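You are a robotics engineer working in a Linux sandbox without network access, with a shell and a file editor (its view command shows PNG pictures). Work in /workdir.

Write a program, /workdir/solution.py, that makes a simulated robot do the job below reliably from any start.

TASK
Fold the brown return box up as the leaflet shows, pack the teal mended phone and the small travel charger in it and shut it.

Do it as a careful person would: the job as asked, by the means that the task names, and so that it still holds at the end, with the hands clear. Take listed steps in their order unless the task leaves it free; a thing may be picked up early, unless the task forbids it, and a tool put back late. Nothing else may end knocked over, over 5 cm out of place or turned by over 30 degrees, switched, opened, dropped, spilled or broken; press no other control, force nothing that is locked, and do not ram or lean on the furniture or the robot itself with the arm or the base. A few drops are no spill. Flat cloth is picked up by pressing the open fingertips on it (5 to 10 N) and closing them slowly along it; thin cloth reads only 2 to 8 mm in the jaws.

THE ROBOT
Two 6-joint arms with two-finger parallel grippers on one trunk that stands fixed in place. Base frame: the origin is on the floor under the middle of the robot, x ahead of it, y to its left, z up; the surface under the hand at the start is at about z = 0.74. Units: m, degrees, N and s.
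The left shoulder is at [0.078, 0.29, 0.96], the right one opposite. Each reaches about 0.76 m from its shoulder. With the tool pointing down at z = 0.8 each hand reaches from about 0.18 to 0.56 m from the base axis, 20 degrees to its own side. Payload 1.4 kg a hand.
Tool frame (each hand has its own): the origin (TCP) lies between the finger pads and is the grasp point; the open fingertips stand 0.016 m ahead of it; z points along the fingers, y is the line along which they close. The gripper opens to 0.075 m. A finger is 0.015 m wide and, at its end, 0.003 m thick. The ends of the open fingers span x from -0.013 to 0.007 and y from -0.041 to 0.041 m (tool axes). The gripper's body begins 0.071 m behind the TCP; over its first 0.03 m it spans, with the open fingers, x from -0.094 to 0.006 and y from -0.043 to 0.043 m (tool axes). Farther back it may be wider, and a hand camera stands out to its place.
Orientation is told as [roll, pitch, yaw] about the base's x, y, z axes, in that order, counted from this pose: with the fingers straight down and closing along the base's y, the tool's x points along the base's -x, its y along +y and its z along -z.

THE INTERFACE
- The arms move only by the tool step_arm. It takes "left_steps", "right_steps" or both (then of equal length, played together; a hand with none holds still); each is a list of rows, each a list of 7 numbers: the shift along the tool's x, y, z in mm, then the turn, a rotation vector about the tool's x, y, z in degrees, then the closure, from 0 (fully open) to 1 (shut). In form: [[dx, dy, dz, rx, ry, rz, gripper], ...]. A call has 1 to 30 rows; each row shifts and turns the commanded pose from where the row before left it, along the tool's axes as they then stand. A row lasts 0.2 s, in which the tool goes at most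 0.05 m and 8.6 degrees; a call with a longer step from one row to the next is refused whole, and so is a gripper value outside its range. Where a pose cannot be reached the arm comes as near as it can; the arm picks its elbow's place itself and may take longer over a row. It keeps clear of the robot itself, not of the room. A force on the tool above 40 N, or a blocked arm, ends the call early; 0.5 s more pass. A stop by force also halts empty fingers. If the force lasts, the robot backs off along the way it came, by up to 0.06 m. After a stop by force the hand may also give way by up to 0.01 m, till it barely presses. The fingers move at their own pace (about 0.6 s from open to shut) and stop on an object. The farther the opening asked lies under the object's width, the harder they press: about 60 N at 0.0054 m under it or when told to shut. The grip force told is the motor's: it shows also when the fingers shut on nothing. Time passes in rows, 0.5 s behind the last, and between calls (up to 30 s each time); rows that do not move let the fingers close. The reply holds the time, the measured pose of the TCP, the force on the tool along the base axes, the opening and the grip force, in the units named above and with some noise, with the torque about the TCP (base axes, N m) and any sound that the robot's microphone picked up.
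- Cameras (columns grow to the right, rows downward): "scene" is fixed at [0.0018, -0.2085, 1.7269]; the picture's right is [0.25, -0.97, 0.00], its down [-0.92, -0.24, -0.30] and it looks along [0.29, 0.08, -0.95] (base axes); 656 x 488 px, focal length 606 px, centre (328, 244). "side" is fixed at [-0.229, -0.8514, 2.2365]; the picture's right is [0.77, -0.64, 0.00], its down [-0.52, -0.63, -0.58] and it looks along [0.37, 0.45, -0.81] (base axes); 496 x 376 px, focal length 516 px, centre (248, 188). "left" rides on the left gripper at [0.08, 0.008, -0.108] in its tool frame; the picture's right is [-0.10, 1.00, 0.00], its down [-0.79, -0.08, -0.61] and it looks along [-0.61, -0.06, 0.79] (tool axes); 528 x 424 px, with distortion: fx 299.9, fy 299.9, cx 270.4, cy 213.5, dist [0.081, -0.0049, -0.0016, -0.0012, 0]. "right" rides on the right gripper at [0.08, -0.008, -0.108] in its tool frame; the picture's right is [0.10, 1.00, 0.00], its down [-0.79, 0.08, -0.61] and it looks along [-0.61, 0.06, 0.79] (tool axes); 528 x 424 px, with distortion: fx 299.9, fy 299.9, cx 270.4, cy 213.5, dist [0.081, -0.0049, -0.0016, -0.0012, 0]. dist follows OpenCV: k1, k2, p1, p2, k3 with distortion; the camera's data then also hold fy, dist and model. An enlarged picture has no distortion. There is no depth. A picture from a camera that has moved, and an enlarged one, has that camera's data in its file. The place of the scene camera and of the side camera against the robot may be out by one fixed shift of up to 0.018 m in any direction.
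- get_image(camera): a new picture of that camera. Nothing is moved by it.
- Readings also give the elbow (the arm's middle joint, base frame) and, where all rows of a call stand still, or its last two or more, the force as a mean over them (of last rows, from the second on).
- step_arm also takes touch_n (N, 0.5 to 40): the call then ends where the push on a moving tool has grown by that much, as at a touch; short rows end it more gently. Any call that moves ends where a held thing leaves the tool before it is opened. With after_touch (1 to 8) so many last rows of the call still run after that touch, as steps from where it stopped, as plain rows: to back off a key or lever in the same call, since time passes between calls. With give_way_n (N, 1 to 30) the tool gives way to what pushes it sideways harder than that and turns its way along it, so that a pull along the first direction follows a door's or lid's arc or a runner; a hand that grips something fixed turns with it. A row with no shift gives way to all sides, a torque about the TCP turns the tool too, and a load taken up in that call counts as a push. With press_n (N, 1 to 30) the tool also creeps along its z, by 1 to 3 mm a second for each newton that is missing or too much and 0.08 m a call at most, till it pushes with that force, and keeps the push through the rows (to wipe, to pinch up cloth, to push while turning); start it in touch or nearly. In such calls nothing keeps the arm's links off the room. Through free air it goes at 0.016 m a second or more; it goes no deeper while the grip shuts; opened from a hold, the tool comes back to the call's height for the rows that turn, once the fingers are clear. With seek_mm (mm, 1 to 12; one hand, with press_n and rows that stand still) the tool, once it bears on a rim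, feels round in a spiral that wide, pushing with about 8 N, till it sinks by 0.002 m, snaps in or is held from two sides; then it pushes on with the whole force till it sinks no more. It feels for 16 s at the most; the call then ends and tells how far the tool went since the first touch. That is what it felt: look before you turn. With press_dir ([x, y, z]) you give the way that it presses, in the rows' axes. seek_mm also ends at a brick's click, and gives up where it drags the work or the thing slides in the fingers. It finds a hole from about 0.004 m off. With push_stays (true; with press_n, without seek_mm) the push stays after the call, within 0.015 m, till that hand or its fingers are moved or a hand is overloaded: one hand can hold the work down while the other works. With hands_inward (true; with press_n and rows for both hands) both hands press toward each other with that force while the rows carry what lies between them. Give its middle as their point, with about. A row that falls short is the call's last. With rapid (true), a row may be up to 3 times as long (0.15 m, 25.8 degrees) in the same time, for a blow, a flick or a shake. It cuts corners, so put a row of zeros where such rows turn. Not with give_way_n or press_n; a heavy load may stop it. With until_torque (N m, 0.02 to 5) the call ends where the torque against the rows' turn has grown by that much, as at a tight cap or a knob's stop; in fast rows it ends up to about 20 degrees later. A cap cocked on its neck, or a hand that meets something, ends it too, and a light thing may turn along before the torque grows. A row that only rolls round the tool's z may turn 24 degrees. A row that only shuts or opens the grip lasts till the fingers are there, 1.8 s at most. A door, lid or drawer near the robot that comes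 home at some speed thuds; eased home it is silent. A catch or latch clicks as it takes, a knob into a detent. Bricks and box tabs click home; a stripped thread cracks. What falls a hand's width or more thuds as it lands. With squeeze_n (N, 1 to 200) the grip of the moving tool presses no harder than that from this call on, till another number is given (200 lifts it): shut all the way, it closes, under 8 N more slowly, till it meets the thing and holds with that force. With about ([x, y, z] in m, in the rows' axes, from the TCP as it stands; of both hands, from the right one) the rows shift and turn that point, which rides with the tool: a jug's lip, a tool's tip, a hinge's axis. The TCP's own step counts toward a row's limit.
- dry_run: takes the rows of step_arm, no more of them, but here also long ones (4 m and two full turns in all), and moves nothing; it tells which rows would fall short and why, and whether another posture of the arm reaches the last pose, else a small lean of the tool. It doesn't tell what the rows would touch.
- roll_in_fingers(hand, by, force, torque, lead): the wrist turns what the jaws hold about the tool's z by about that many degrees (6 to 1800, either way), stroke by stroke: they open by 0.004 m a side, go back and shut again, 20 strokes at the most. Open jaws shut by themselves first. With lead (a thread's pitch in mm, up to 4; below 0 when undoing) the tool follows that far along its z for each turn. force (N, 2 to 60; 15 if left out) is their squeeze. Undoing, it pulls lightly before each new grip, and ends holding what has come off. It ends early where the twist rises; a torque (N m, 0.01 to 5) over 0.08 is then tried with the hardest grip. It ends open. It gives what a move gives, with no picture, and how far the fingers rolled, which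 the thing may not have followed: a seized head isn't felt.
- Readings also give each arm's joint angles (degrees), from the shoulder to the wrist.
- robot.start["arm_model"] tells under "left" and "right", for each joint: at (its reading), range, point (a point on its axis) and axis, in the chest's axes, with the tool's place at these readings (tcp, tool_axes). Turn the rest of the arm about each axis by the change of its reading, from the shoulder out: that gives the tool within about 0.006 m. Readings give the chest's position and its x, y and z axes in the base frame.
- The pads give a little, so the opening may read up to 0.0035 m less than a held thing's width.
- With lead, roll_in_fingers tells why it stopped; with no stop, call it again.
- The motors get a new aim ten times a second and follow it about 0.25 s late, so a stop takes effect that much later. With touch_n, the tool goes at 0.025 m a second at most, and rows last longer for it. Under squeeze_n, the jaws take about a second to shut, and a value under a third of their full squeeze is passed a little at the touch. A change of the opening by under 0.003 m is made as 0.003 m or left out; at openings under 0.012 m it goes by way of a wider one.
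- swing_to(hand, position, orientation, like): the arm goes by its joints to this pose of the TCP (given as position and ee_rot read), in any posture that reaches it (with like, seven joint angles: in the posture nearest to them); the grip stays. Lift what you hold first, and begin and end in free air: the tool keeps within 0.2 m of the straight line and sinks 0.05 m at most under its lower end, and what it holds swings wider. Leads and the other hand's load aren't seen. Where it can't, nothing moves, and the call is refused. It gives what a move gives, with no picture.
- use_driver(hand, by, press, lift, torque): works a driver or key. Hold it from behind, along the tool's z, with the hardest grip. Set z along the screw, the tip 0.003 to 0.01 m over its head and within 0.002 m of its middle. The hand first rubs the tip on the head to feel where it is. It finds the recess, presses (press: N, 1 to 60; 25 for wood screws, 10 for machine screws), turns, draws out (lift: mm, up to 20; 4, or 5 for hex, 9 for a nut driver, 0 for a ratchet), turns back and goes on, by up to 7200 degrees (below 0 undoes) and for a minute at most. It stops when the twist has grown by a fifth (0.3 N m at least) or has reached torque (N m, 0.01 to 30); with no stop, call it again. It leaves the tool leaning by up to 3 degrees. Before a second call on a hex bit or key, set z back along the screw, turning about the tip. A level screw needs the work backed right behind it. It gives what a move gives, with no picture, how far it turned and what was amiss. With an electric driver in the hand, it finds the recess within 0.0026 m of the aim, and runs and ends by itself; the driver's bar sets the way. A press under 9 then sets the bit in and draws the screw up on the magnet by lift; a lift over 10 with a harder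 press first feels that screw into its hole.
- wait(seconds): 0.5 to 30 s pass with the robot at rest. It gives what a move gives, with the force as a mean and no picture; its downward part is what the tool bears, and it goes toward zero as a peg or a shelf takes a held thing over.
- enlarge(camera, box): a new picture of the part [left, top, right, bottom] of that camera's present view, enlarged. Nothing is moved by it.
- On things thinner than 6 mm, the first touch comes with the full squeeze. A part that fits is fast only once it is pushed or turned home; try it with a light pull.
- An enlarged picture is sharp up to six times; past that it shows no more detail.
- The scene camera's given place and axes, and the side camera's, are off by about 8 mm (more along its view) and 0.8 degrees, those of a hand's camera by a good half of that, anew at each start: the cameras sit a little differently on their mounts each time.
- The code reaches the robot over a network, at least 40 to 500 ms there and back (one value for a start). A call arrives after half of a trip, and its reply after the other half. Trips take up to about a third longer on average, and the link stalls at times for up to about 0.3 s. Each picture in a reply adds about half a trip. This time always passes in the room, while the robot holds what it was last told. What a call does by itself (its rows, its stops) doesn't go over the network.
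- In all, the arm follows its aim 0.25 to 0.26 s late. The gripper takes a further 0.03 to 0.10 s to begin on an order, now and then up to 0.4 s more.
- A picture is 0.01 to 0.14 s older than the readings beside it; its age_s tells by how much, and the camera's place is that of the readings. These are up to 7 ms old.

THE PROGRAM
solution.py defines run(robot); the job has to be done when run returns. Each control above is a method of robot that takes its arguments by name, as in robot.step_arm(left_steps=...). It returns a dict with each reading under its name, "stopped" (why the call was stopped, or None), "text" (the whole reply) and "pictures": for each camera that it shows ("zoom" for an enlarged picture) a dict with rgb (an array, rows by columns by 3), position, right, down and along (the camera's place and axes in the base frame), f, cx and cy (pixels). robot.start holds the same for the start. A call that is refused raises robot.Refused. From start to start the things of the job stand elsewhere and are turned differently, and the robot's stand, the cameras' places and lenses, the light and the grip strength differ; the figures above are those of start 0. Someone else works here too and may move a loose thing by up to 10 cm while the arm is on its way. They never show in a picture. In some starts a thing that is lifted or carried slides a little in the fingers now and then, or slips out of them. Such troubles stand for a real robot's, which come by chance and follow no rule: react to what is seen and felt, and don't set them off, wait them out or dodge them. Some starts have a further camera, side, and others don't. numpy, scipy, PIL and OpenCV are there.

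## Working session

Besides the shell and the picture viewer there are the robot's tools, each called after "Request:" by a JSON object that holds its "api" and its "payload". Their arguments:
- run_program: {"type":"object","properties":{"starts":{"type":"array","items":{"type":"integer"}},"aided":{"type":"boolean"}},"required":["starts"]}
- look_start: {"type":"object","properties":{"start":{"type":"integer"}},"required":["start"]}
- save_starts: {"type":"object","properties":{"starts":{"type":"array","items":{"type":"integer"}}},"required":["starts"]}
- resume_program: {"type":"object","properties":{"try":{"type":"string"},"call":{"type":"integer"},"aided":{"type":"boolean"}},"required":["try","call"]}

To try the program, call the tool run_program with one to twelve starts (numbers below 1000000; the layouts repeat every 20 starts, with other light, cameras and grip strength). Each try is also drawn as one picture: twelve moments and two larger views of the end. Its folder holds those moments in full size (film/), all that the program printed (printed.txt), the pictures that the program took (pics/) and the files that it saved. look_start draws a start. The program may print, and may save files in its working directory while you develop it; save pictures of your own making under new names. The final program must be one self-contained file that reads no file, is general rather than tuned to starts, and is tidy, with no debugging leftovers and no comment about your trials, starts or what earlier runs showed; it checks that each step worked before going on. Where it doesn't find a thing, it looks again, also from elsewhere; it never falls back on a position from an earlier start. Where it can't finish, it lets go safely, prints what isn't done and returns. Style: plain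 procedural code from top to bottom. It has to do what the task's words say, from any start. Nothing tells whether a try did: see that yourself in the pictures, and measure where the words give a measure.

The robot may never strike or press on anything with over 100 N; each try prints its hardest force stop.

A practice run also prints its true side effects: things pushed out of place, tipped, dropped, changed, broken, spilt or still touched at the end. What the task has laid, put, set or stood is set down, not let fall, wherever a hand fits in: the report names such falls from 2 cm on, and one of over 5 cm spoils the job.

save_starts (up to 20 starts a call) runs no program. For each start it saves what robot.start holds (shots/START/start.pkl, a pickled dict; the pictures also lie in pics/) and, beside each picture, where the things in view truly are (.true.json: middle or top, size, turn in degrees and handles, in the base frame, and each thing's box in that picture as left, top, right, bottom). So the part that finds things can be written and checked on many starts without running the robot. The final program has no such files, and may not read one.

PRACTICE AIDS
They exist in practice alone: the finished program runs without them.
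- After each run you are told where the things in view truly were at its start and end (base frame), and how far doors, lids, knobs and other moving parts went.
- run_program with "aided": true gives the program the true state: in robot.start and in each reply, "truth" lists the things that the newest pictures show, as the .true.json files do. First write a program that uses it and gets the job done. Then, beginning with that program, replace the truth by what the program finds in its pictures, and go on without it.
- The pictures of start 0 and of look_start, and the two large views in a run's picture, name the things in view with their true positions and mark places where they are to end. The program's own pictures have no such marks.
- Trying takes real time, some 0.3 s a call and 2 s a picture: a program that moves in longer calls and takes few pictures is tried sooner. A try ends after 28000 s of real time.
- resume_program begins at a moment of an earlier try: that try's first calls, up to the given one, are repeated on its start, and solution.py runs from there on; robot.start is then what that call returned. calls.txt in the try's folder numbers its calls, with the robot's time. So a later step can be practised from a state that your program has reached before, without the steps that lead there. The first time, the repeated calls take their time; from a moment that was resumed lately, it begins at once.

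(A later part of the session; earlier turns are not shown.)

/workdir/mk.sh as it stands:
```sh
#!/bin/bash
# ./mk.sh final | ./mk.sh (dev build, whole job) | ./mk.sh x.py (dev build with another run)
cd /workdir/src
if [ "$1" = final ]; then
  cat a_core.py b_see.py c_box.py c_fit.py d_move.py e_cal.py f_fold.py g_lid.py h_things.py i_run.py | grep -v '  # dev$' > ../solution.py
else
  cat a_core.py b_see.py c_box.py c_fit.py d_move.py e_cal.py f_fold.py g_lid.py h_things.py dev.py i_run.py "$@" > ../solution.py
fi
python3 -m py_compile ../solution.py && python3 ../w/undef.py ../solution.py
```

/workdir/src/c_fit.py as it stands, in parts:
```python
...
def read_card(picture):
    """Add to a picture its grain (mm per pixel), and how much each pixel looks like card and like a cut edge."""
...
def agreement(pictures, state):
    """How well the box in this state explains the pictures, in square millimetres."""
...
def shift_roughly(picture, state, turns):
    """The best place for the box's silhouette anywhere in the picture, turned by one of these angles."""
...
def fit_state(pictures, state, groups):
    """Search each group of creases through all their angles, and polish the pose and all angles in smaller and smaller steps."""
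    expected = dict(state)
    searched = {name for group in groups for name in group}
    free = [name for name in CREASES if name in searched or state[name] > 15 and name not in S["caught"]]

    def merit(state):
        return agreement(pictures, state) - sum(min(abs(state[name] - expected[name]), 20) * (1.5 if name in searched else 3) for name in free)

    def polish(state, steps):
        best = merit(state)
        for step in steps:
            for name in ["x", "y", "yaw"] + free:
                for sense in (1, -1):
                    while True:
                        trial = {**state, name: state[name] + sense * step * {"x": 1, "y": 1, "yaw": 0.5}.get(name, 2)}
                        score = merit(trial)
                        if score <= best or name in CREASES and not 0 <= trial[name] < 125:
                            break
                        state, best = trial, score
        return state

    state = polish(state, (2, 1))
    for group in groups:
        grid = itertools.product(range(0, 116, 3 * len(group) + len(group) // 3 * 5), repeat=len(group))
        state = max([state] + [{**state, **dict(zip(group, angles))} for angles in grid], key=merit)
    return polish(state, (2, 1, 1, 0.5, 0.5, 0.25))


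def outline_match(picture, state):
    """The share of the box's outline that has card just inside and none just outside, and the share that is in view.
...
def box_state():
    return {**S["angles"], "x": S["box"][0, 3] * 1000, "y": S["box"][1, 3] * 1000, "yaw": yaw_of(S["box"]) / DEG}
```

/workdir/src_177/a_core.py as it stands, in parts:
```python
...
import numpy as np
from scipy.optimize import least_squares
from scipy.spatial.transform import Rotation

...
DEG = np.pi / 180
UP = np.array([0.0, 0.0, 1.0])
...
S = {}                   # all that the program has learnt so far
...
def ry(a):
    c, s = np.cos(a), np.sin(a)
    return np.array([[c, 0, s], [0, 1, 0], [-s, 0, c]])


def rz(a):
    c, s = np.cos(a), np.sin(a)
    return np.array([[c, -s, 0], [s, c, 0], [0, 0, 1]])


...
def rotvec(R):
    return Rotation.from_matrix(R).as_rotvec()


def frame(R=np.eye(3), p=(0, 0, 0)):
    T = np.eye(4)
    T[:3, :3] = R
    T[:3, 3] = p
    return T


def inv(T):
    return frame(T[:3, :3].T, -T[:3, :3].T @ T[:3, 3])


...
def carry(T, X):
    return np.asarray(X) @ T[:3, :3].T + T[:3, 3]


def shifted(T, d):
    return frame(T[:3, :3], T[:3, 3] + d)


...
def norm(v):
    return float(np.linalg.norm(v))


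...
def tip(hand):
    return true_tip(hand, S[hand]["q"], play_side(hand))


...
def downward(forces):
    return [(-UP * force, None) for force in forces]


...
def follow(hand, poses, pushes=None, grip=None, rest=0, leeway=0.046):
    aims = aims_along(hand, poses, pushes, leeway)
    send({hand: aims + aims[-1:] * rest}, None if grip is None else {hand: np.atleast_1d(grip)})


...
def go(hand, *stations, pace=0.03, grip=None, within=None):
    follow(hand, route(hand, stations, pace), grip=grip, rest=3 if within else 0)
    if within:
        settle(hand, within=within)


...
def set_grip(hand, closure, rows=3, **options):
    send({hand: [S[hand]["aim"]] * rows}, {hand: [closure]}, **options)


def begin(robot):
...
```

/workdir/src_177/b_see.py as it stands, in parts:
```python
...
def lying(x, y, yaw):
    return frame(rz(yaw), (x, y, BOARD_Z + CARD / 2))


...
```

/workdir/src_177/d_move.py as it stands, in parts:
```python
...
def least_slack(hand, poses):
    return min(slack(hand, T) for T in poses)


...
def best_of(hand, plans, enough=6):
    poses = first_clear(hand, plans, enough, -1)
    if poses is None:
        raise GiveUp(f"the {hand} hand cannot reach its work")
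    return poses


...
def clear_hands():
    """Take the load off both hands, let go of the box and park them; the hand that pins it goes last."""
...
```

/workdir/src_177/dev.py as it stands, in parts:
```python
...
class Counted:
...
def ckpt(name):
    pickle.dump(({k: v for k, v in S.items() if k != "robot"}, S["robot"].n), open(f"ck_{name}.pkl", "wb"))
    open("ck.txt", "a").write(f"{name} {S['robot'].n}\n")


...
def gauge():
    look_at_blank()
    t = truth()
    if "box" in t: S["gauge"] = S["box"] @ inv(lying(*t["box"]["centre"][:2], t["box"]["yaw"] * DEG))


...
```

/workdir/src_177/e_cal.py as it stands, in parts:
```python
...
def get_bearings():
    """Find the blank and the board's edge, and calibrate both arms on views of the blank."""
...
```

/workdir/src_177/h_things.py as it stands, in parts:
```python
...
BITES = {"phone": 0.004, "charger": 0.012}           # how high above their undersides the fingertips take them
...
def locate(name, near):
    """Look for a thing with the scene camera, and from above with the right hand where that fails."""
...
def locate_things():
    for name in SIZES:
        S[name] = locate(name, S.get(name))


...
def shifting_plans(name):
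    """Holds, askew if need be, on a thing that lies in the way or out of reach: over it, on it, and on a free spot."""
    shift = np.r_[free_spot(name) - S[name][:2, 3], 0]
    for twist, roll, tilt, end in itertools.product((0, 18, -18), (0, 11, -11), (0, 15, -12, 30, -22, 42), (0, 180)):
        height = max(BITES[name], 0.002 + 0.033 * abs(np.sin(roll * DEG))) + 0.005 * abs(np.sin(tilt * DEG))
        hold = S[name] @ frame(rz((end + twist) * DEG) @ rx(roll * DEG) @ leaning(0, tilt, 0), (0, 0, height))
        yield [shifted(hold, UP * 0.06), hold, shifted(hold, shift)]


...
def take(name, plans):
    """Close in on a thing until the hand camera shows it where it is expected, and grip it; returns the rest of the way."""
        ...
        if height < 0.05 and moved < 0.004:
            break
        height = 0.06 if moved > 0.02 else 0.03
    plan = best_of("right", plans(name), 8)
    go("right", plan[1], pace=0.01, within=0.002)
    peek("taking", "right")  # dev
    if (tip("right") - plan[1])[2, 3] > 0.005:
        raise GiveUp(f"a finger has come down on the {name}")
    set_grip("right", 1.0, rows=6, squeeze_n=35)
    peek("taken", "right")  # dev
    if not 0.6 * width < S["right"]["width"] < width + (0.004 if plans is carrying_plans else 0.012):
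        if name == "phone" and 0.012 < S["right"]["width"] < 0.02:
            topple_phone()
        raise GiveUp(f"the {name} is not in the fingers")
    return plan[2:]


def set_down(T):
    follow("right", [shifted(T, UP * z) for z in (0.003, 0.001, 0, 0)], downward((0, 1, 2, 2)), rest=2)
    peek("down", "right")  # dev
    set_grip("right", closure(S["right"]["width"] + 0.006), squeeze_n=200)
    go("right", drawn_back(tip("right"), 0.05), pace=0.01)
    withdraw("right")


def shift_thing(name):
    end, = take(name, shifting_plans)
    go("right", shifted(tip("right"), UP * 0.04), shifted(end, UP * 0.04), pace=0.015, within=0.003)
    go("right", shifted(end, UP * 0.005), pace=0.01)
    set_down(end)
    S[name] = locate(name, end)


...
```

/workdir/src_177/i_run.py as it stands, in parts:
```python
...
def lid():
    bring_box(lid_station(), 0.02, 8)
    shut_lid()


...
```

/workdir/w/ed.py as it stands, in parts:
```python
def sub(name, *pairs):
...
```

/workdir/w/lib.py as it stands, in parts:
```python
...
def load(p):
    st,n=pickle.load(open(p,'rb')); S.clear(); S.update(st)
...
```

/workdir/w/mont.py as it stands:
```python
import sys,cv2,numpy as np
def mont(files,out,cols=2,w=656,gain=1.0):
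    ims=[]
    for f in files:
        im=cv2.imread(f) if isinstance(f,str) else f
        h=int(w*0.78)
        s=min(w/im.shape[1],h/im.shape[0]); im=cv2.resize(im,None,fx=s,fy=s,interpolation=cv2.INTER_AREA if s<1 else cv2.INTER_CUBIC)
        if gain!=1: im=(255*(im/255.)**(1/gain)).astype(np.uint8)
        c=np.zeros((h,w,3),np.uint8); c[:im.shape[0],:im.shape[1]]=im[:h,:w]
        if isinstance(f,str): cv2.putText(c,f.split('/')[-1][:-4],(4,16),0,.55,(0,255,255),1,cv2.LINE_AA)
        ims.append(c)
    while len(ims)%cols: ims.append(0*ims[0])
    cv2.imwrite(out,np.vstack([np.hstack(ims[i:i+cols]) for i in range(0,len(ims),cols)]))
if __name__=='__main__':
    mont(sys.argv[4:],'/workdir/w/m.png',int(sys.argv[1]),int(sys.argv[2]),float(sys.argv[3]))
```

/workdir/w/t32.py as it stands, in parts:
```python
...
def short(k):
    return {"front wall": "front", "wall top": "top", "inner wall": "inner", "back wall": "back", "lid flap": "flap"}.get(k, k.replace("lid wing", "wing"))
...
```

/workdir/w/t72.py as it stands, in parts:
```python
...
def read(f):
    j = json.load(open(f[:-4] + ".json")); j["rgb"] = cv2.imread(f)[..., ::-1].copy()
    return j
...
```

View /workdir/w/m.png

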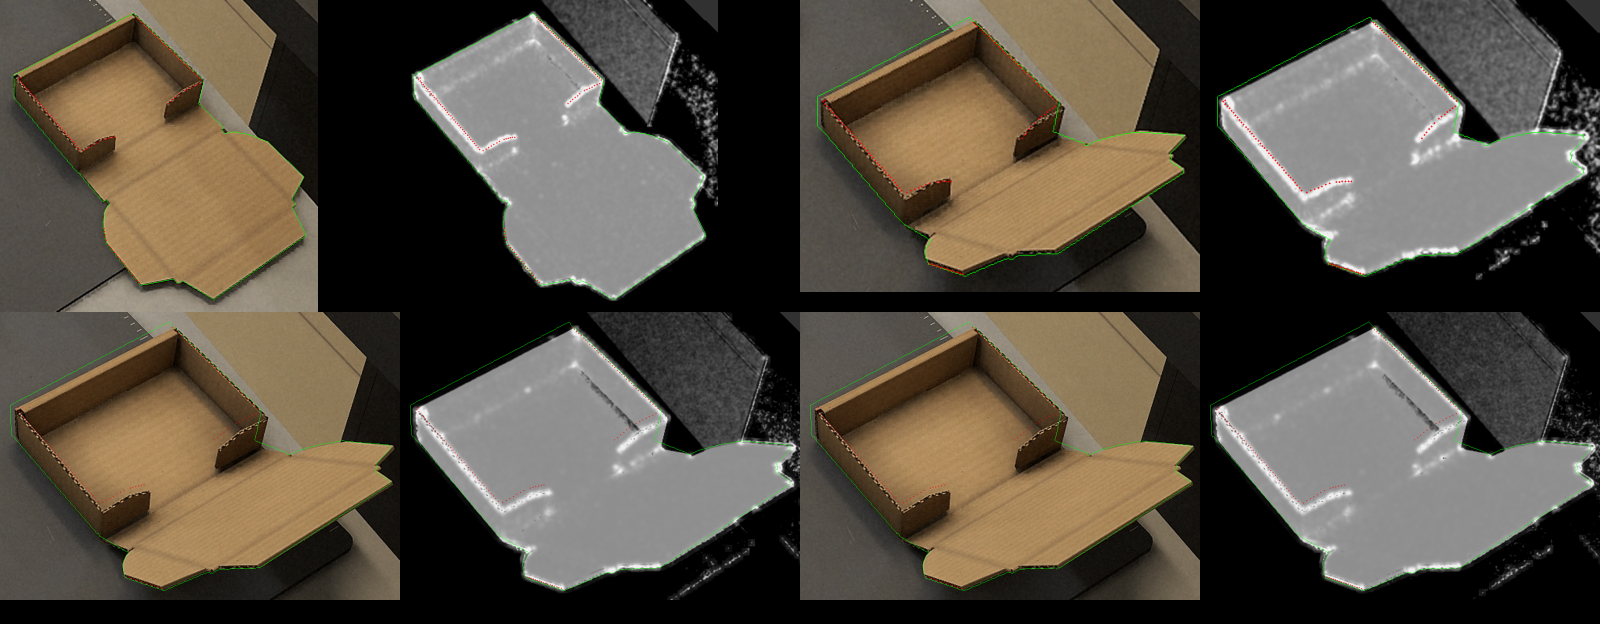

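```bash
cd /workdir && cp src/c_fit.py w/c_fit_before.py && cat > w/e1.py <<'EOF'
from ed import *
sub("a_core.py",("from scipy.optimize import least_squares\n","from scipy.optimize import least_squares, minimize\n"))
sub("c_fit.py",('''    return polish(state, (2, 1, 1, 0.5, 0.5, 0.25))
''','''    return polish(slide(polish(state, (2, 1))), (1, 0.5, 0.5, 0.25))
'''),
('''    state = polish(state, (2, 1))
''','''    def slide(state):
        """Change the pose and the lid's angles together, since a shift of the box can pass for a tilt of its lid."""
        names = ["x", "y"] + [name for name in ("back", "lid") if name in free]
        start = np.array([state[name] for name in names])
        for size in (6, -6) if len(names) > 2 else ():
            start = minimize(lambda values: -merit({**state, **dict(zip(names, values))}), start, method="Nelder-Mead",
                             bounds=[(None, None)] * 2 + [(0, 125)] * (len(names) - 2),
                             options=dict(initial_simplex=start + size * np.eye(len(names) + 1, len(names)), xatol=0.3, fatol=5)).x
        return {**state, **dict(zip(names, start))}

    state = polish(state, (2, 1))
'''))
EOF
PYTHONPATH=w python3 w/e1.py; time python3 w/t90.py | cut -c1-420
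```

```text
[424.   70.4 747.4] [399.9 150.6 746. ] 5.801103522653991 0.2523161633957007
{'front': 90, 'top': 90, 'inner': 90, 'back': 0, 'lid': 0, 'flap': 0, 'left side': 90, 'left front ear': 90, 'left back ear': 94, 'left wing': 0, 'right side': 90, 'right front ear': 90, 'right back ear': 90, 'right wing': 0, 'x': 355, 'y': -29, 'yaw': 6} (np.float64(0.9976477506615701), np.float64(0.9997059688326962))
529_zoom {'front': 90, 'top': 90, 'inner': 90, 'back': 32, 'lid': 12, 'flap': 0, 'left side': 90, 'left front ear': 90, 'left back ear': 88, 'left wing': 0, 'right side': 90, 'right front ear': 90, 'right back ear': 87, 'right wing': 0, 'x': 356, 'y': -32, 'yaw': 6} (np.float64(0.9865819209039548), np.float64(0.9996468926553672)) 38943.29929442336
531_zoom {'front': 90, 'top': 90, 'inner': 90, 'back': 39, 'lid': 4, 'flap': 0, 'left side': 90, 'left front ear': 90, 'left back ear': 91, 'left wing': 0, 'right side': 90, 'right front ear': 90, 'right back ear': 89, 'right wing': 0, 'x': 356, 'y': -31, 'yaw': 6} (np.float64(0.9988095238095238), np.float64(0.9998809523809524)) 38599.137277311456
539_zoom {'front': 90, 'top': 90, 'inner': 90, 'back': 32, 'lid': 14, 'flap': 0, 'left side': 90, 'left front ear': 90, 'left back ear': 90, 'left wing': 0, 'right side': 90, 'right front ear': 90, 'right back ear': 89, 'right wing': 0, 'x': 355, 'y': -31, 'yaw': 6} (np.float64(0.9888175113014513), np.float64(0.9998810373542708)) 38137.478780279744
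real	0m4.412s
user	0m4.675s
sys	0m0.131s
```

```bash
cd /workdir && nproc && cat > w/t92.py <<'EOF'
import sys,pickle,glob,re,time
from multiprocessing import Pool
exec(open('/workdir/w/t32.py').read().split("if __name__")[0])
if sys.argv[1]=='old':
    exec(open('/workdir/src_177/c_fit.py').read())
cv2.setNumThreads(1)
def one(f):
    d=f.rsplit('/',1)[0]
    st,_=pickle.load(open(d+'/ck_cal.pkl','rb')); S.update(st)
    p,t,s=pickle.load(open(f,'rb')); S.update(s); read_card(p)
    if 'box' not in t or p['grain']>1.0: return None
    t0=time.time()
    guesses=[box_state(),s['before']]
    states=[fit_state([p],shift_roughly(p,g,range(-24,25,3)),S['touched']) for g in guesses]
    st=max(states,key=lambda q:agreement([p],q)+40*(q is states[0]))
    T=S['gauge']@lying(*t['box']['centre'][:2],t['box']['yaw']*DEG)
    now={short(k):v['now'] for k,v in t.items() if 'now' in v}
    return f[14:],np.hypot(st['x']-T[0,3]*1000,st['y']-T[1,3]*1000),outline_match(p,st)[0],{k:st[k]-now[k] for k in now},time.time()-t0
if __name__=='__main__':
    fs=sorted(glob.glob('/workdir/runs/17[12]_*/p_0[0-9][0-9][0-9]_0_*.pkl'))
    with Pool(int(sys.argv[2])) as P: r=[x for x in P.map(one,fs) if x]
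    pickle.dump(r,open(f'/workdir/w/fit_{sys.argv[1]}.pkl','wb'))
    print(len(r),'pos',np.percentile([x[1] for x in r],[50,90,99,100]),'match',np.percentile([x[2] for x in r],[0,1,10,50])*100,'time',np.percentile([x[4] for x in r],[50,100]))
    for k in ('back','lid','flap','left wing','right wing','left side','right side'):
        print(k,np.percentile([abs(x[3][k]) for x in r if k in x[3]],[50,90,99,100]))
EOF
export OMP_NUM_THREADS=1; (time python3 w/t92.py old 4) 2>&1 | grep -v '^$\|user\|sys'; python3 w/t92.py new 4
```

```text
2
263 pos [1.1 1.9 4.3 5.9] match [ 85.5  94.   99.2 100. ] time [1.3 3.9]
back [ 1.4  5.2 13.8 24.5]
lid [ 2.   7.7 17.7 25. ]
flap [ 1.9 17.7 62.2 65.3]
left wing [0.1 2.6 3.8 5.5]
right wing [0.3 2.2 3.3 3.7]
left side [0.6 1.3 3.  3. ]
right side [0.6 0.7 2.4 2.6]
real	1m59.117s
263 pos [1.  1.8 2.4 3.4] match [ 88.7  97.6  99.3 100. ] time [2.  5.3]
back [ 1.2  4.9 13.5 24.5]
lid [ 1.5  6.6 17.4 25.1]
flap [ 1.9 17.6 62.2 62.2]
left wing [0.2 2.6 3.8 5.5]
right wing [0.3 2.  3.3 3.7]
left side [0.6 1.3 3.  3. ]
right side [0.6 0.7 2.4 2.6]
```

```bash
cd /workdir && cat runs/178_start1008/printed.txt; ls runs/178_start1008/pics/*.png | sed 's/.*\///' | tr '\n' ' ' | cut -c400-; P=runs/178_start1008/pics; python3 w/mont.py 3 528 1.2 $P/768_zoom.png $P/778_right.png $P/786_right.png $P/803_zoom.png $P/811_right.png $P/003_scene.png
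```

```text
Could not pack the phone this time: the phone is not in the fingers
Could not pack the phone this time: stopped in row 3 (right hand): the held thing left the tool; the commanded pose is now the measured one
Could not pack the phone this time: the phone is not where it was
Could not pack the phone this time: the phone is not in the fingers
Could not pack the phone this time: the phone is not where it was
Stopped: could not pack the phone. Not done: pack the phone, pack the charger, shut the lid.
 226_zoom.png 338_zoom.png 339_zoom.png 341_zoom.png 342_zoom.png 343_zoom.png 439_zoom.png 461_zoom.png 508_zoom.png 578_zoom.png 600_zoom.png 670_zoom.png 742_zoom.png 767_zoom.png 768_zoom.png 769_zoom.png 770_zoom.png 771_zoom.png 778_right.png 786_right.png 802_zoom.png 803_zoom.png 804_zoom.png 805_zoom.png 806_zoom.png 811_right.png 819_right.png 840_zoom.png 841_zoom.png 842_zoom.png 843_zoom.png 844_zoom.png 853_right.png 860_right.png 869_zoom.png 870_zoom.png 871_zoom.png 872_zoom.png 873_zoom.png 881_right.png 887_right.png 902_zoom.png 903_zoom.png 904_zoom.png 905_zoom.png 906_zoom.png 915_right.png 924_zoom.png 
```

View /workdir/w/m.png

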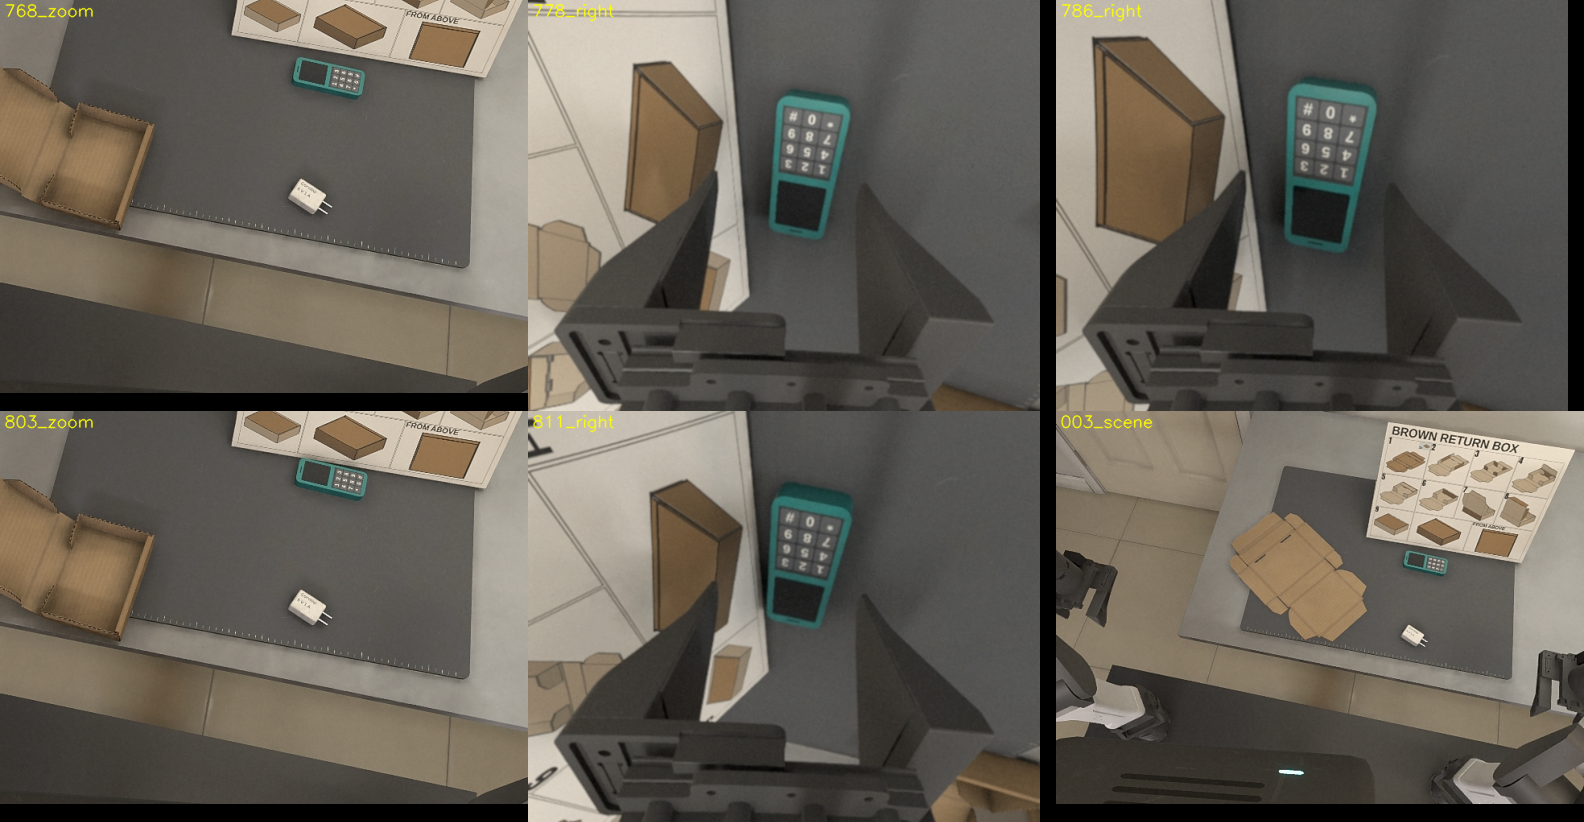

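```bash
cd /workdir && cat src/x_things.py; python3 - <<'EOF'
import json,glob,numpy as np
for n in range(20):
    T={}
    for f in glob.glob(f'shots/{n}/pics/*.true.json'):
        d=json.load(open(f)); d=d if isinstance(d,list) else d.get('things',d)
        for t in d: T[t['name']]=t
    s=f'{n:2d}'
    for k,t in T.items():
        if any(w in k for w in('phone','charger','leaflet')):
            c=t.get('centre',t.get('top')); s+=f" | {k.split()[-1]} {c[0]:.3f},{c[1]:.3f} y{t.get('yaw')} r{np.hypot(c[0]-.06,c[1]+.3):.3f}"
    print(s)
print([t for k,t in T.items() if 'leaflet' in k or 'phone' in k], list(T))
EOF
```

```text
def run(robot):
    begin(Counted(robot))
    get_bearings()
    gauge()
    S["peeks"] = ["blocked", "taking", "taken"]
    S["mute"] = [""]
    blank = S["box"]
    for name in SIZES:
        S[name] = locate(name)
    for name in SIZES:
        for _ in range(2):
            try:
                S["box"] = blank
                S[name] = locate(name)
                S["box"] = lid_station()
                direct = first_clear("right", carrying_plans(name), 8, 2) is not None
                take(name, carrying_plans if direct else shifting_plans)
                T = tip("right")
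                go("right", shifted(T, UP * 0.04), pace=0.012, within=0.003)
                look("right")
                t = [v for k, v in truth().items() if name in k]
                print(name, direct, [(np.round(carry(inv(tip("right")), carry(S["gauge"], v["centre"])) * 1000), v.get("tilt")) for v in t])
                go("right", shifted(T, UP * 0.005), pace=0.012)
                set_down(T)
                break
            except GiveUp as e:
                print(name, e)
                clear_hands()
 0 | phone 0.468,-0.189 y89.0 r0.423 | charger 0.251,-0.179 y-36.0 r0.226
 1 | phone 0.472,-0.236 y148.0 r0.417 | charger 0.416,-0.120 y-45.0 r0.399
 2 | phone 0.472,-0.142 y-161.0 r0.441 | charger 0.411,-0.047 y-152.0 r0.433
 3 | phone 0.382,-0.218 y-21.0 r0.332 | charger 0.431,-0.121 y101.0 r0.412 | leaflet 0.618,-0.245 y-90.0 r0.561
 4 | phone 0.490,-0.159 y-164.0 r0.453 | charger 0.297,-0.114 y-117.0 r0.301
 5 | phone 0.525,-0.035 y40.0 r0.535 | charger 0.305,-0.094 y-83.0 r0.320
 6 | phone 0.484,-0.181 y-107.0 r0.440 | charger 0.290,-0.237 y96.0 r0.238
 7 | phone 0.541,-0.162 y64.0 r0.500 | charger 0.411,-0.083 y56.0 r0.413
 8 | phone 0.603,-0.223 y87.0 r0.548 | charger 0.392,-0.221 y-114.0 r0.341
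 9 | phone 0.455,-0.270 y83.0 r0.396 | charger 0.359,-0.231 y32.0 r0.307
10 | phone 0.463,-0.084 y-86.0 r0.457 | charger 0.351,-0.008 y76.0 r0.412
11 | phone 0.510,-0.158 y116.0 r0.472 | charger 0.405,-0.106 y83.0 r0.396
12 | phone 0.450,-0.063 y-55.0 r0.456 | charger 0.311,-0.119 y-175.0 r0.309
13 | phone 0.235,-0.242 y-90.0 r0.184 | charger 0.317,-0.254 y-95.0 r0.261 | leaflet 0.619,-0.296 y-89.0 r0.559
14 | phone 0.485,-0.292 y-117.0 r0.425 | charger 0.330,-0.169 y27.0 r0.300
15 | phone 0.437,-0.170 y100.0 r0.399 | charger 0.356,-0.198 y-155.0 r0.313 | leaflet 0.612,-0.294 y-90.0 r0.552
16 | phone 0.303,-0.234 y26.0 r0.252 | charger 0.311,-0.324 y176.0 r0.252 | leaflet 0.634,-0.353 y-91.0 r0.576
17 | phone 0.519,-0.172 y147.0 r0.477 | charger 0.391,-0.178 y164.0 r0.353
18 | phone 0.462,-0.308 y-12.0 r0.402 | charger 0.440,-0.213 y-26.0 r0.390
19 | phone 0.529,-0.157 y62.0 r0.490 | charger 0.493,-0.052 y148.0 r0.499
[{'name': 'teal mended phone', 'centre': [0.529, -0.157, 0.754], 'size': [0.112, 0.046, 0.017], 'yaw': 62.0, 'tilt': 0, 'foot_top_z': [0.746, 0.763], 'box': [-2, 235, 91, 285]}] ['brown return box', 'teal mended phone', 'brown return box inside', 'small travel charger', 'brown return box left side', 'brown return box left front ear', 'brown return box left back ear', 'brown return box front wall', 'brown return box wall top', 'brown return box inner wall', 'brown return box back wall', 'brown return box left lid wing', 'brown return box lid', 'brown return box right side', 'brown return box right front ear', 'brown return box right back ear']
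```

```bash
cd /workdir && cat > src/x.py <<'EOF'


def run(robot):
    begin(Counted(robot))
    get_bearings()
    gauge()
    ckpt("cal")
    far()


def far():
    S["peeks"] = ["blocked", "taking", "taken"]
    S["mute"] = [""]
    locate_things()
    for _ in range(3):
        try:
            plan = best_of("right", shifting_plans("phone"), 8)
            print("plan", S["phone"][:3, 3] * 1000, carry(inv(S["phone"]), plan[1][:3, 3]) * 1000, (S["phone"][:3, :3].T @ plan[1][:3, :3]).round(2).tolist(), least_slack("right", plan))
            shift_thing("phone")
            print("shifted", S["phone"][:3, 3] * 1000)
            break
        except GiveUp as e:
            print(e, (tip("right") - S["right"]["goal"])[:3, 3] * 1000)
            clear_hands()
            locate_things()
EOF
./mk.sh x.py
```

```text
twice: {'run'} lines 2586 longest 239
```

Request:
{"api": "run_program", "payload": {"starts": [1008,8,28,48], "aided": true}}

```text
start 1008: the program ran to its end; ended at 185 s after 140 calls; force stops 0; side effects: none; picture: runs/179_start1008/film.png
truly, at the start (base frame, m): brown return box middle [0.536, 0.14, 0.747], turned 144.0 degrees; teal mended phone middle [0.603, -0.223, 0.754], turned 87.0 degrees; brown return box inside top [0.535, 0.139, 0.749], turned 144.0 degrees; small travel charger middle [0.392, -0.221, 0.757], turned -114.0 degrees; brown return box right front ear middle [0.502, 0.266, 0.747], turned to -0.0 degrees (shut 90.0, open 0.0); brown return box right side middle [0.454, 0.2, 0.747], turned to 0.0 degrees (shut 90.0, open 0.0); brown return box right back ear middle [0.407, 0.134, 0.747], turned to 0.0 degrees (shut 90.0, open 0.0); brown return box wall top middle [0.597, 0.225,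 0.747], turned to -0.0 degrees (shut 90.0, open 0.0); brown return box front wall middle [0.583, 0.206, 0.747], turned to -0.0 degrees (shut 90.0, open 0.0); brown return box inner wall middle [0.61, 0.243, 0.747], turned to -0.0 degrees (shut 90.0, open 0.0); brown return box right lid wing middle [0.368, 0.065, 0.747], turned to 0.0 degrees (shut 90.0, open 0.0)
truly, at the end (base frame, m): brown return box middle [0.536, 0.14, 0.747], turned 144.0 degrees; teal mended phone middle [0.443, -0.135, 0.756], turned 109.0 degrees; brown return box inside top [0.535, 0.139, 0.749], turned 144.0 degrees; small travel charger middle [0.392, -0.221, 0.757], turned -114.0 degrees; brown return box right front ear middle [0.502, 0.266, 0.747], turned to -0.0 degrees (shut 90.0, open 0.0); brown return box right side middle [0.454, 0.2, 0.747], turned to -0.0 degrees (shut 90.0, open 0.0); brown return box right back ear middle [0.407, 0.134, 0.747], turned to 0.0 degrees (shut 90.0, open 0.0)
truly, parts that move: brown return box right front ear turns from 90 (shut) to 0 (open) degrees: -0 at the start, -0 to -0 on the way, -0 at the end; brown return box right side turns from 90 (shut) to 0 (open) degrees: 0 at the start, 0 to 0 on the way, -0 at the end; brown return box right back ear turns from 90 (shut) to 0 (open) degrees: 0 at the start, 0 to 0 on the way, 0 at the end; brown return box wall top turns from 90 (shut) to 0 (open) degrees: -0 at the start, -0 to -0 on the way, -0 at the end; brown return box front wall turns from 90 (shut) to 0 (open) degrees: -0 at the start, -0 to -0 on the way, -0 at the end; brown return box inner wall turns from 90 (shut) to 0 (open) degrees: -0 at the start, -0 to -0 on the way, -0 at the end; brown return box right lid wing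 turns from 90 (shut) to 0 (open) degrees: 0 at the start, 0 to 0 on the way, 0 at the end; brown return box back wall turns from 90 (shut) to 0 (open) degrees: -0 at the start, -0 to -0 on the way, -0 at the end
cal [(7, 0), (7, 8)] edge 0.215 0 0.327
plan [ 603.9 -227.2  746. ] [0.  0.  8.3] [[-1.0, 0.0, -0.0], [0.0, 0.98, -0.19], [0.0, -0.19, -0.98]] 18.753166584465816
taking r[-268  256    8] w75 F[-2 -1  0] box+0+0-0t0 |  
taken r[-268  254   13] w0 F[4 1 0] box+0+0-0t0 |  
the phone is not in the fingers [-0.6  0.9  6.3]
plan [ 620.7 -228.9  746. ] [0.  0.  9.6] [[-0.97, 0.0, 0.26], [-0.05, 0.98, -0.18], [-0.25, -0.19, -0.95]] 17.460667545661718
taking r[-283  245    9] w74 F[-5  0  0] box+0+0-0t0 |  
taken r[-278  246   15] w0 F[2 0 3] box+0+0-0t0 |  
the phone is not in the fingers [-3.6  2.3  6.7]
plan [ 634.5 -230.   746. ] [0.  0.  9.3] [[0.94, 0.3, 0.14], [0.26, -0.93, 0.24], [0.2, -0.19, -0.96]] 10.732357731453591
taking r[-295  235    6] w74 F[3 2 1] box+0+0-0t0 |  
taken r[-301  233    7] w46 F[3 2 0] box+0+0-0t0 |  
shifted [ 444.3 -138.   746. ]

start 8: the program ran to its end; ended at 136 s after 75 calls; force stops 0; side effects: none; picture: runs/179_start8/film.png
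truly, at the start (base frame, m): brown return box middle [0.536, 0.14, 0.747], turned 144.0 degrees; teal mended phone middle [0.603, -0.223, 0.754], turned 87.0 degrees; brown return box inside top [0.535, 0.139, 0.749], turned 144.0 degrees; small travel charger middle [0.392, -0.221, 0.757], turned -114.0 degrees; brown return box right front ear middle [0.502, 0.266, 0.747], turned to -0.0 degrees (shut 90.0, open 0.0); brown return box right side middle [0.454, 0.2, 0.747], turned to 0.0 degrees (shut 90.0, open 0.0); brown return box right back ear middle [0.407, 0.134, 0.747], turned to 0.0 degrees (shut 90.0, open 0.0); brown return box wall top middle [0.597, 0.224, 0.747], turned to -0.0 degrees (shut 90.0, open 0.0); brown return box front wall middle [0.583, 0.206, 0.747], turned to -0.0 degrees (shut 90.0, open 0.0); brown return box inner wall middle [0.61, 0.243, 0.747], turned to -0.0 degrees (shut 90.0, open 0.0); brown return box right lid wing middle [0.368, 0.064, 0.747], turned to 0.0 degrees (shut 90.0, open 0.0)
truly, at the end (base frame, m): brown return box middle [0.536, 0.14, 0.747], turned 144.0 degrees; teal mended phone middle [0.446, -0.14, 0.756], turned 88.0 degrees; brown return box inside top [0.535, 0.139, 0.749], turned 144.0 degrees; small travel charger middle [0.392, -0.221, 0.757], turned -114.0 degrees; brown return box right front ear middle [0.502, 0.266, 0.747], turned to -0.0 degrees (shut 90.0, open 0.0); brown return box right side middle [0.454, 0.2, 0.747], turned to -0.0 degrees (shut 90.0, open 0.0); brown return box right back ear middle [0.407, 0.134, 0.747], turned to 0.0 degrees (shut 90.0, open 0.0)
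truly, parts that move: brown return box right front ear turns from 90 (shut) to 0 (open) degrees: -0 at the start, -0 to -0 on the way, -0 at the end; brown return box right side turns from 90 (shut) to 0 (open) degrees: 0 at the start, 0 to 0 on the way, -0 at the end; brown return box right back ear turns from 90 (shut) to 0 (open) degrees: 0 at the start, 0 to 0 on the way, 0 at the end; brown return box wall top turns from 90 (shut) to 0 (open) degrees: -0 at the start, -0 to -0 on the way, -0 at the end; brown return box front wall turns from 90 (shut) to 0 (open) degrees: -0 at the start, -0 to -0 on the way, -0 at the end; brown return box inner wall turns from 90 (shut) to 0 (open) degrees: -0 at the start, -0 to -0 on the way, -0 at the end; brown return box right lid wing turns from 90 (shut) to 0 (open) degrees: 0 at the start, 0 to 0 on the way, 0 at the end; brown return box back wall turns from 90 (shut) to 0 (open) degrees: -0 at the start, -0 to -0 on the way, 0 at the end
cal [(7, 2), (7, 10)] edge 0.213 0 0.329
plan [ 605.  -227.1  746. ] [0.  0.  8.3] [[-1.0, 0.0, -0.0], [0.0, 0.98, -0.19], [0.0, -0.19, -0.98]] 17.582483489085135
taking r[-267  257    6] w75 F[ 3  1 -1] box+0+0-0t0 |  
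taken r[-267  257    6] w46 F[2 0 1] box+0+0-0t0 |  
shifted [ 447.4 -142.9  746. ]

start 28: the program ran to its end; ended at 177 s after 112 calls; force stops 0; side effects: none; picture: runs/179_start28/film.png
truly, at the start (base frame, m): brown return box middle [0.536, 0.14, 0.747], turned 144.0 degrees; teal mended phone middle [0.603, -0.223, 0.754], turned 87.0 degrees; brown return box inside top [0.535, 0.139, 0.749], turned 144.0 degrees; small travel charger middle [0.392, -0.221, 0.757], turned -114.0 degrees; brown return box right front ear middle [0.502, 0.266, 0.747], turned to -0.0 degrees (shut 90.0, open 0.0); brown return box right side middle [0.454, 0.2, 0.747], turned to 0.0 degrees (shut 90.0, open 0.0); brown return box right back ear middle [0.407, 0.134, 0.747], turned to 0.0 degrees (shut 90.0, open 0.0)
truly, at the end (base frame, m): brown return box middle [0.536, 0.14, 0.747], turned 144.0 degrees; teal mended phone middle [0.445, -0.138, 0.756], turned 89.0 degrees; brown return box inside top [0.535, 0.139, 0.749], turned 144.0 degrees; small travel charger middle [0.392, -0.221, 0.757], turned -114.0 degrees; brown return box right front ear middle [0.502, 0.266, 0.747], turned to -0.0 degrees (shut 90.0, open 0.0); brown return box right side middle [0.454, 0.2, 0.747], turned to -0.0 degrees (shut 90.0, open 0.0); brown return box right back ear middle [0.407, 0.134, 0.747], turned to 0.0 degrees (shut 90.0, open 0.0)
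truly, parts that move: brown return box right front ear turns from 90 (shut) to 0 (open) degrees: -0 at the start, -0 to -0 on the way, -0 at the end; brown return box right side turns from 90 (shut) to 0 (open) degrees: 0 at the start, 0 to 0 on the way, -0 at the end; brown return box right back ear turns from 90 (shut) to 0 (open) degrees: 0 at the start, 0 to 0 on the way, 0 at the end; brown return box back wall turns from 90 (shut) to 0 (open) degrees: -0 at the start, -0 to -0 on the way, 0 at the end; brown return box right lid wing turns from 90 (shut) to 0 (open) degrees: 0 at the start, 0 to 0 on the way, -0 at the end; brown return box lid turns from 90 (shut) to 0 (open) degrees: -0 at the start, -0 to -0 on the way, 0 at the end; brown return box front wall turns from 90 (shut) to 0 (open) degrees: -0 at the start, -0 to -0 on the way, -0 at the end; brown return box wall top turns from 90 (shut) to 0 (open) degrees: -0 at the start, -0 to -0 on the way, -0 at the end
cal [(7, 6), (7, 6)] edge 0.213 0 0.328
plan [ 602.4 -228.   746. ] [0.  0.  8.3] [[-1.0, 0.0, -0.0], [0.0, 0.98, -0.19], [0.0, -0.19, -0.98]] 18.73589503062526
taking r[-268  252    9] w75 F[ 0 -1  0] box+0+0-0t0 |  
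taken r[-269  249   15] w0 F[0 0 0] box+0+0-0t0 |  
the phone is not in the fingers [4.4 1.8 7.7]
plan [ 624.9 -230.2  746. ] [0.  0.  9.6] [[-0.97, 0.0, 0.26], [-0.05, 0.98, -0.18], [-0.25, -0.19, -0.95]] 11.30598078489166
taking r[-285  246    7] w74 F[4 0 0] box+0+0-0t0 |  
taken r[-283  246    7] w46 F[2 0 0] box+0+0-0t0 |  
shifted [ 444.3 -142.3  746. ]

start 48: the program ran to its end; ended at 169 s after 112 calls; force stops 0; side effects: none; picture: runs/179_start48/film.png
truly, at the start (base frame, m): brown return box middle [0.536, 0.14, 0.747], turned 144.0 degrees; teal mended phone middle [0.603, -0.223, 0.754], turned 87.0 degrees; brown return box inside top [0.535, 0.139, 0.749], turned 144.0 degrees; small travel charger middle [0.392, -0.221, 0.757], turned -114.0 degrees; brown return box right front ear middle [0.502, 0.266, 0.747], turned to -0.0 degrees (shut 90.0, open 0.0); brown return box right side middle [0.454, 0.2, 0.747], turned to 0.0 degrees (shut 90.0, open 0.0); brown return box right back ear middle [0.407, 0.134, 0.747], turned to 0.0 degrees (shut 90.0, open 0.0); brown return box wall top middle [0.597, 0.224, 0.747], turned to -0.0 degrees (shut 90.0, open 0.0); brown return box front wall middle [0.583, 0.206, 0.747], turned to -0.0 degrees (shut 90.0, open 0.0); brown return box inner wall middle [0.61, 0.243, 0.747], turned to -0.0 degrees (shut 90.0, open 0.0); brown return box right lid wing middle [0.368, 0.064, 0.747], turned to 0.0 degrees (shut 90.0, open 0.0)
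truly, at the end (base frame, m): brown return box middle [0.536, 0.14, 0.747], turned 144.0 degrees; teal mended phone middle [0.444, -0.138, 0.756], turned 90.0 degrees; brown return box inside top [0.535, 0.139, 0.749], turned 144.0 degrees; small travel charger middle [0.392, -0.221, 0.757], turned -114.0 degrees; brown return box right front ear middle [0.502, 0.266, 0.747], turned to -0.0 degrees (shut 90.0, open 0.0); brown return box right side middle [0.454, 0.2, 0.747], turned to -0.0 degrees (shut 90.0, open 0.0); brown return box right back ear middle [0.407, 0.134, 0.747], turned to 0.0 degrees (shut 90.0, open 0.0)
truly, parts that move: brown return box right front ear turns from 90 (shut) to 0 (open) degrees: -0 at the start, -0 to -0 on the way, -0 at the end; brown return box right side turns from 90 (shut) to 0 (open) degrees: 0 at the start, 0 to 0 on the way, -0 at the end; brown return box right back ear turns from 90 (shut) to 0 (open) degrees: 0 at the start, 0 to 0 on the way, 0 at the end; brown return box wall top turns from 90 (shut) to 0 (open) degrees: -0 at the start, -0 to -0 on the way, -0 at the end; brown return box front wall turns from 90 (shut) to 0 (open) degrees: -0 at the start, -0 to -0 on the way, -0 at the end; brown return box inner wall turns from 90 (shut) to 0 (open) degrees: -0 at the start, -0 to -0 on the way, -0 at the end; brown return box right lid wing turns from 90 (shut) to 0 (open) degrees: 0 at the start, 0 to 0 on the way, 0 at the end; brown return box back wall turns from 90 (shut) to 0 (open) degrees: -0 at the start, -0 to -0 on the way, 0 at the end
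cal [(7, 8), (7, 6)] edge 0.213 1 0.327
plan [ 603.5 -227.5  746. ] [0.  0.  8.3] [[-1.0, 0.0, -0.0], [0.0, 0.98, -0.19], [0.0, -0.19, -0.98]] 17.54231526110632
taking r[-266  258    5] w75 F[-2 -1 -1] box+0+0-0t0 |  
taken r[-267  257   13] w0 F[0 0 1] box+0+0-0t0 |  
the phone is not in the fingers [-1.3  0.5  6. ]
plan [ 625.7 -229.3  746. ] [0.  0.  9.6] [[-0.97, 0.0, 0.26], [-0.05, 0.98, -0.18], [-0.25, -0.19, -0.95]] 9.801035323343086
taking r[-286  247    6] w73 F[-3  0  0] box+0+0-0t0 |  
taken r[-292  243   10] w46 F[-3  0  0] box+0+0-0t0 |  
shifted [ 445.  -141.5  746. ]
```

```bash
cd /workdir && cat > w/e1.py <<'EOF'
from ed import *
sub("h_things.py",('''    for twist, roll, tilt, end in itertools.product((0, 18, -18), (0, 11, -11), (0, 15, -12, 30, -22, 42), (0, 180)):
        height = max(BITES[name], 0.002 + 0.033 * abs(np.sin(roll * DEG))) + 0.005 * abs(np.sin(tilt * DEG))
''','''    holds = itertools.product((0, 16, -16), (0, 3.5, -3.5, 7, -7, 11, -11), (0, 15, -12, 30, -22, 42), (0, 180))
    for twist, roll, tilt, end in sorted(holds, key=lambda hold: abs(hold[0]) + 3 * abs(hold[1])):
        height = (0.002 + 0.033 * abs(np.sin(roll * DEG)) if roll else BITES[name]) + 0.005 * abs(np.sin(tilt * DEG))
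'''),
('''    set_grip("right", 1.0, rows=6, squeeze_n=35)
''','''    if abs(plan[1][2, 1]) > 0.03:       # askew, the lower finger has to stay on the board, or the other rides over the thing
        follow("right", [shifted(plan[1], -UP * z) for z in (0.001, 0.002, 0.003)], downward((1, 2, 3)), rest=1)
    set_grip("right", 1.0, rows=6, squeeze_n=35)
'''))
EOF
PYTHONPATH=w python3 w/e1.py; cat > src/x.py <<'EOF'


def run(robot):
    begin(Counted(robot))
    get_bearings()
    gauge()
    ckpt("cal")
    far()


def far():
    S["peeks"] = ["blocked", "taking", "taken"]
    S["mute"] = [""]
    locate_things()
    home = S["phone"]
    for k, (dx, turn) in enumerate(((0, 0), (0.018, 0), (0.032, 0))):
        for _ in range(3):
            try:
                plan = best_of("right", shifting_plans("phone"), 8)
                R = S["phone"][:3, :3].T @ plan[1][:3, :3]
                print("plan", S["phone"][:2, 3] * 1000, np.arcsin([R[1, 0], R[2, 1], R[2, 0]]) / DEG, round(least_slack("right", plan)))
                shift_thing("phone")
                print("shifted", S["phone"][:3, 3] * 1000)
                break
            except GiveUp as e:
                print(e, (tip("right") - S["right"]["goal"])[:3, 3] * 1000)
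                clear_hands()
                locate_things()
        if k == 2: break
        # put it back, farther out
        S["peeks"] = []
        end, = take("phone", shifting_plans)
        goal = shifted(home, ((0.018, 0.032)[k], 0, 0))
        T = tip("right"); own = inv(S["phone"]) @ T
        ends = [goal @ frame(rz(e)) @ own for e in (0, np.pi)]
        E = min(ends, key=lambda E: norm(rotvec(E[:3, :3].T @ T[:3, :3])))
        E = frame(ry(-13 * DEG) @ E[:3, :3], E[:3, 3] + UP * 0.004)
        try:
            go("right", shifted(T, UP * 0.04), shifted(E, UP * 0.04), pace=0.015, within=0.003)
            go("right", shifted(E, UP * 0.005), pace=0.01)
            set_down(E)
        except GiveUp as e:
            print("back", e); clear_hands()
        S["peeks"] = ["blocked", "taking", "taken"]
        S["phone"] = locate("phone", goal)
EOF
./mk.sh x.py
```

```text
twice: {'run'} lines 2609 longest 239
```

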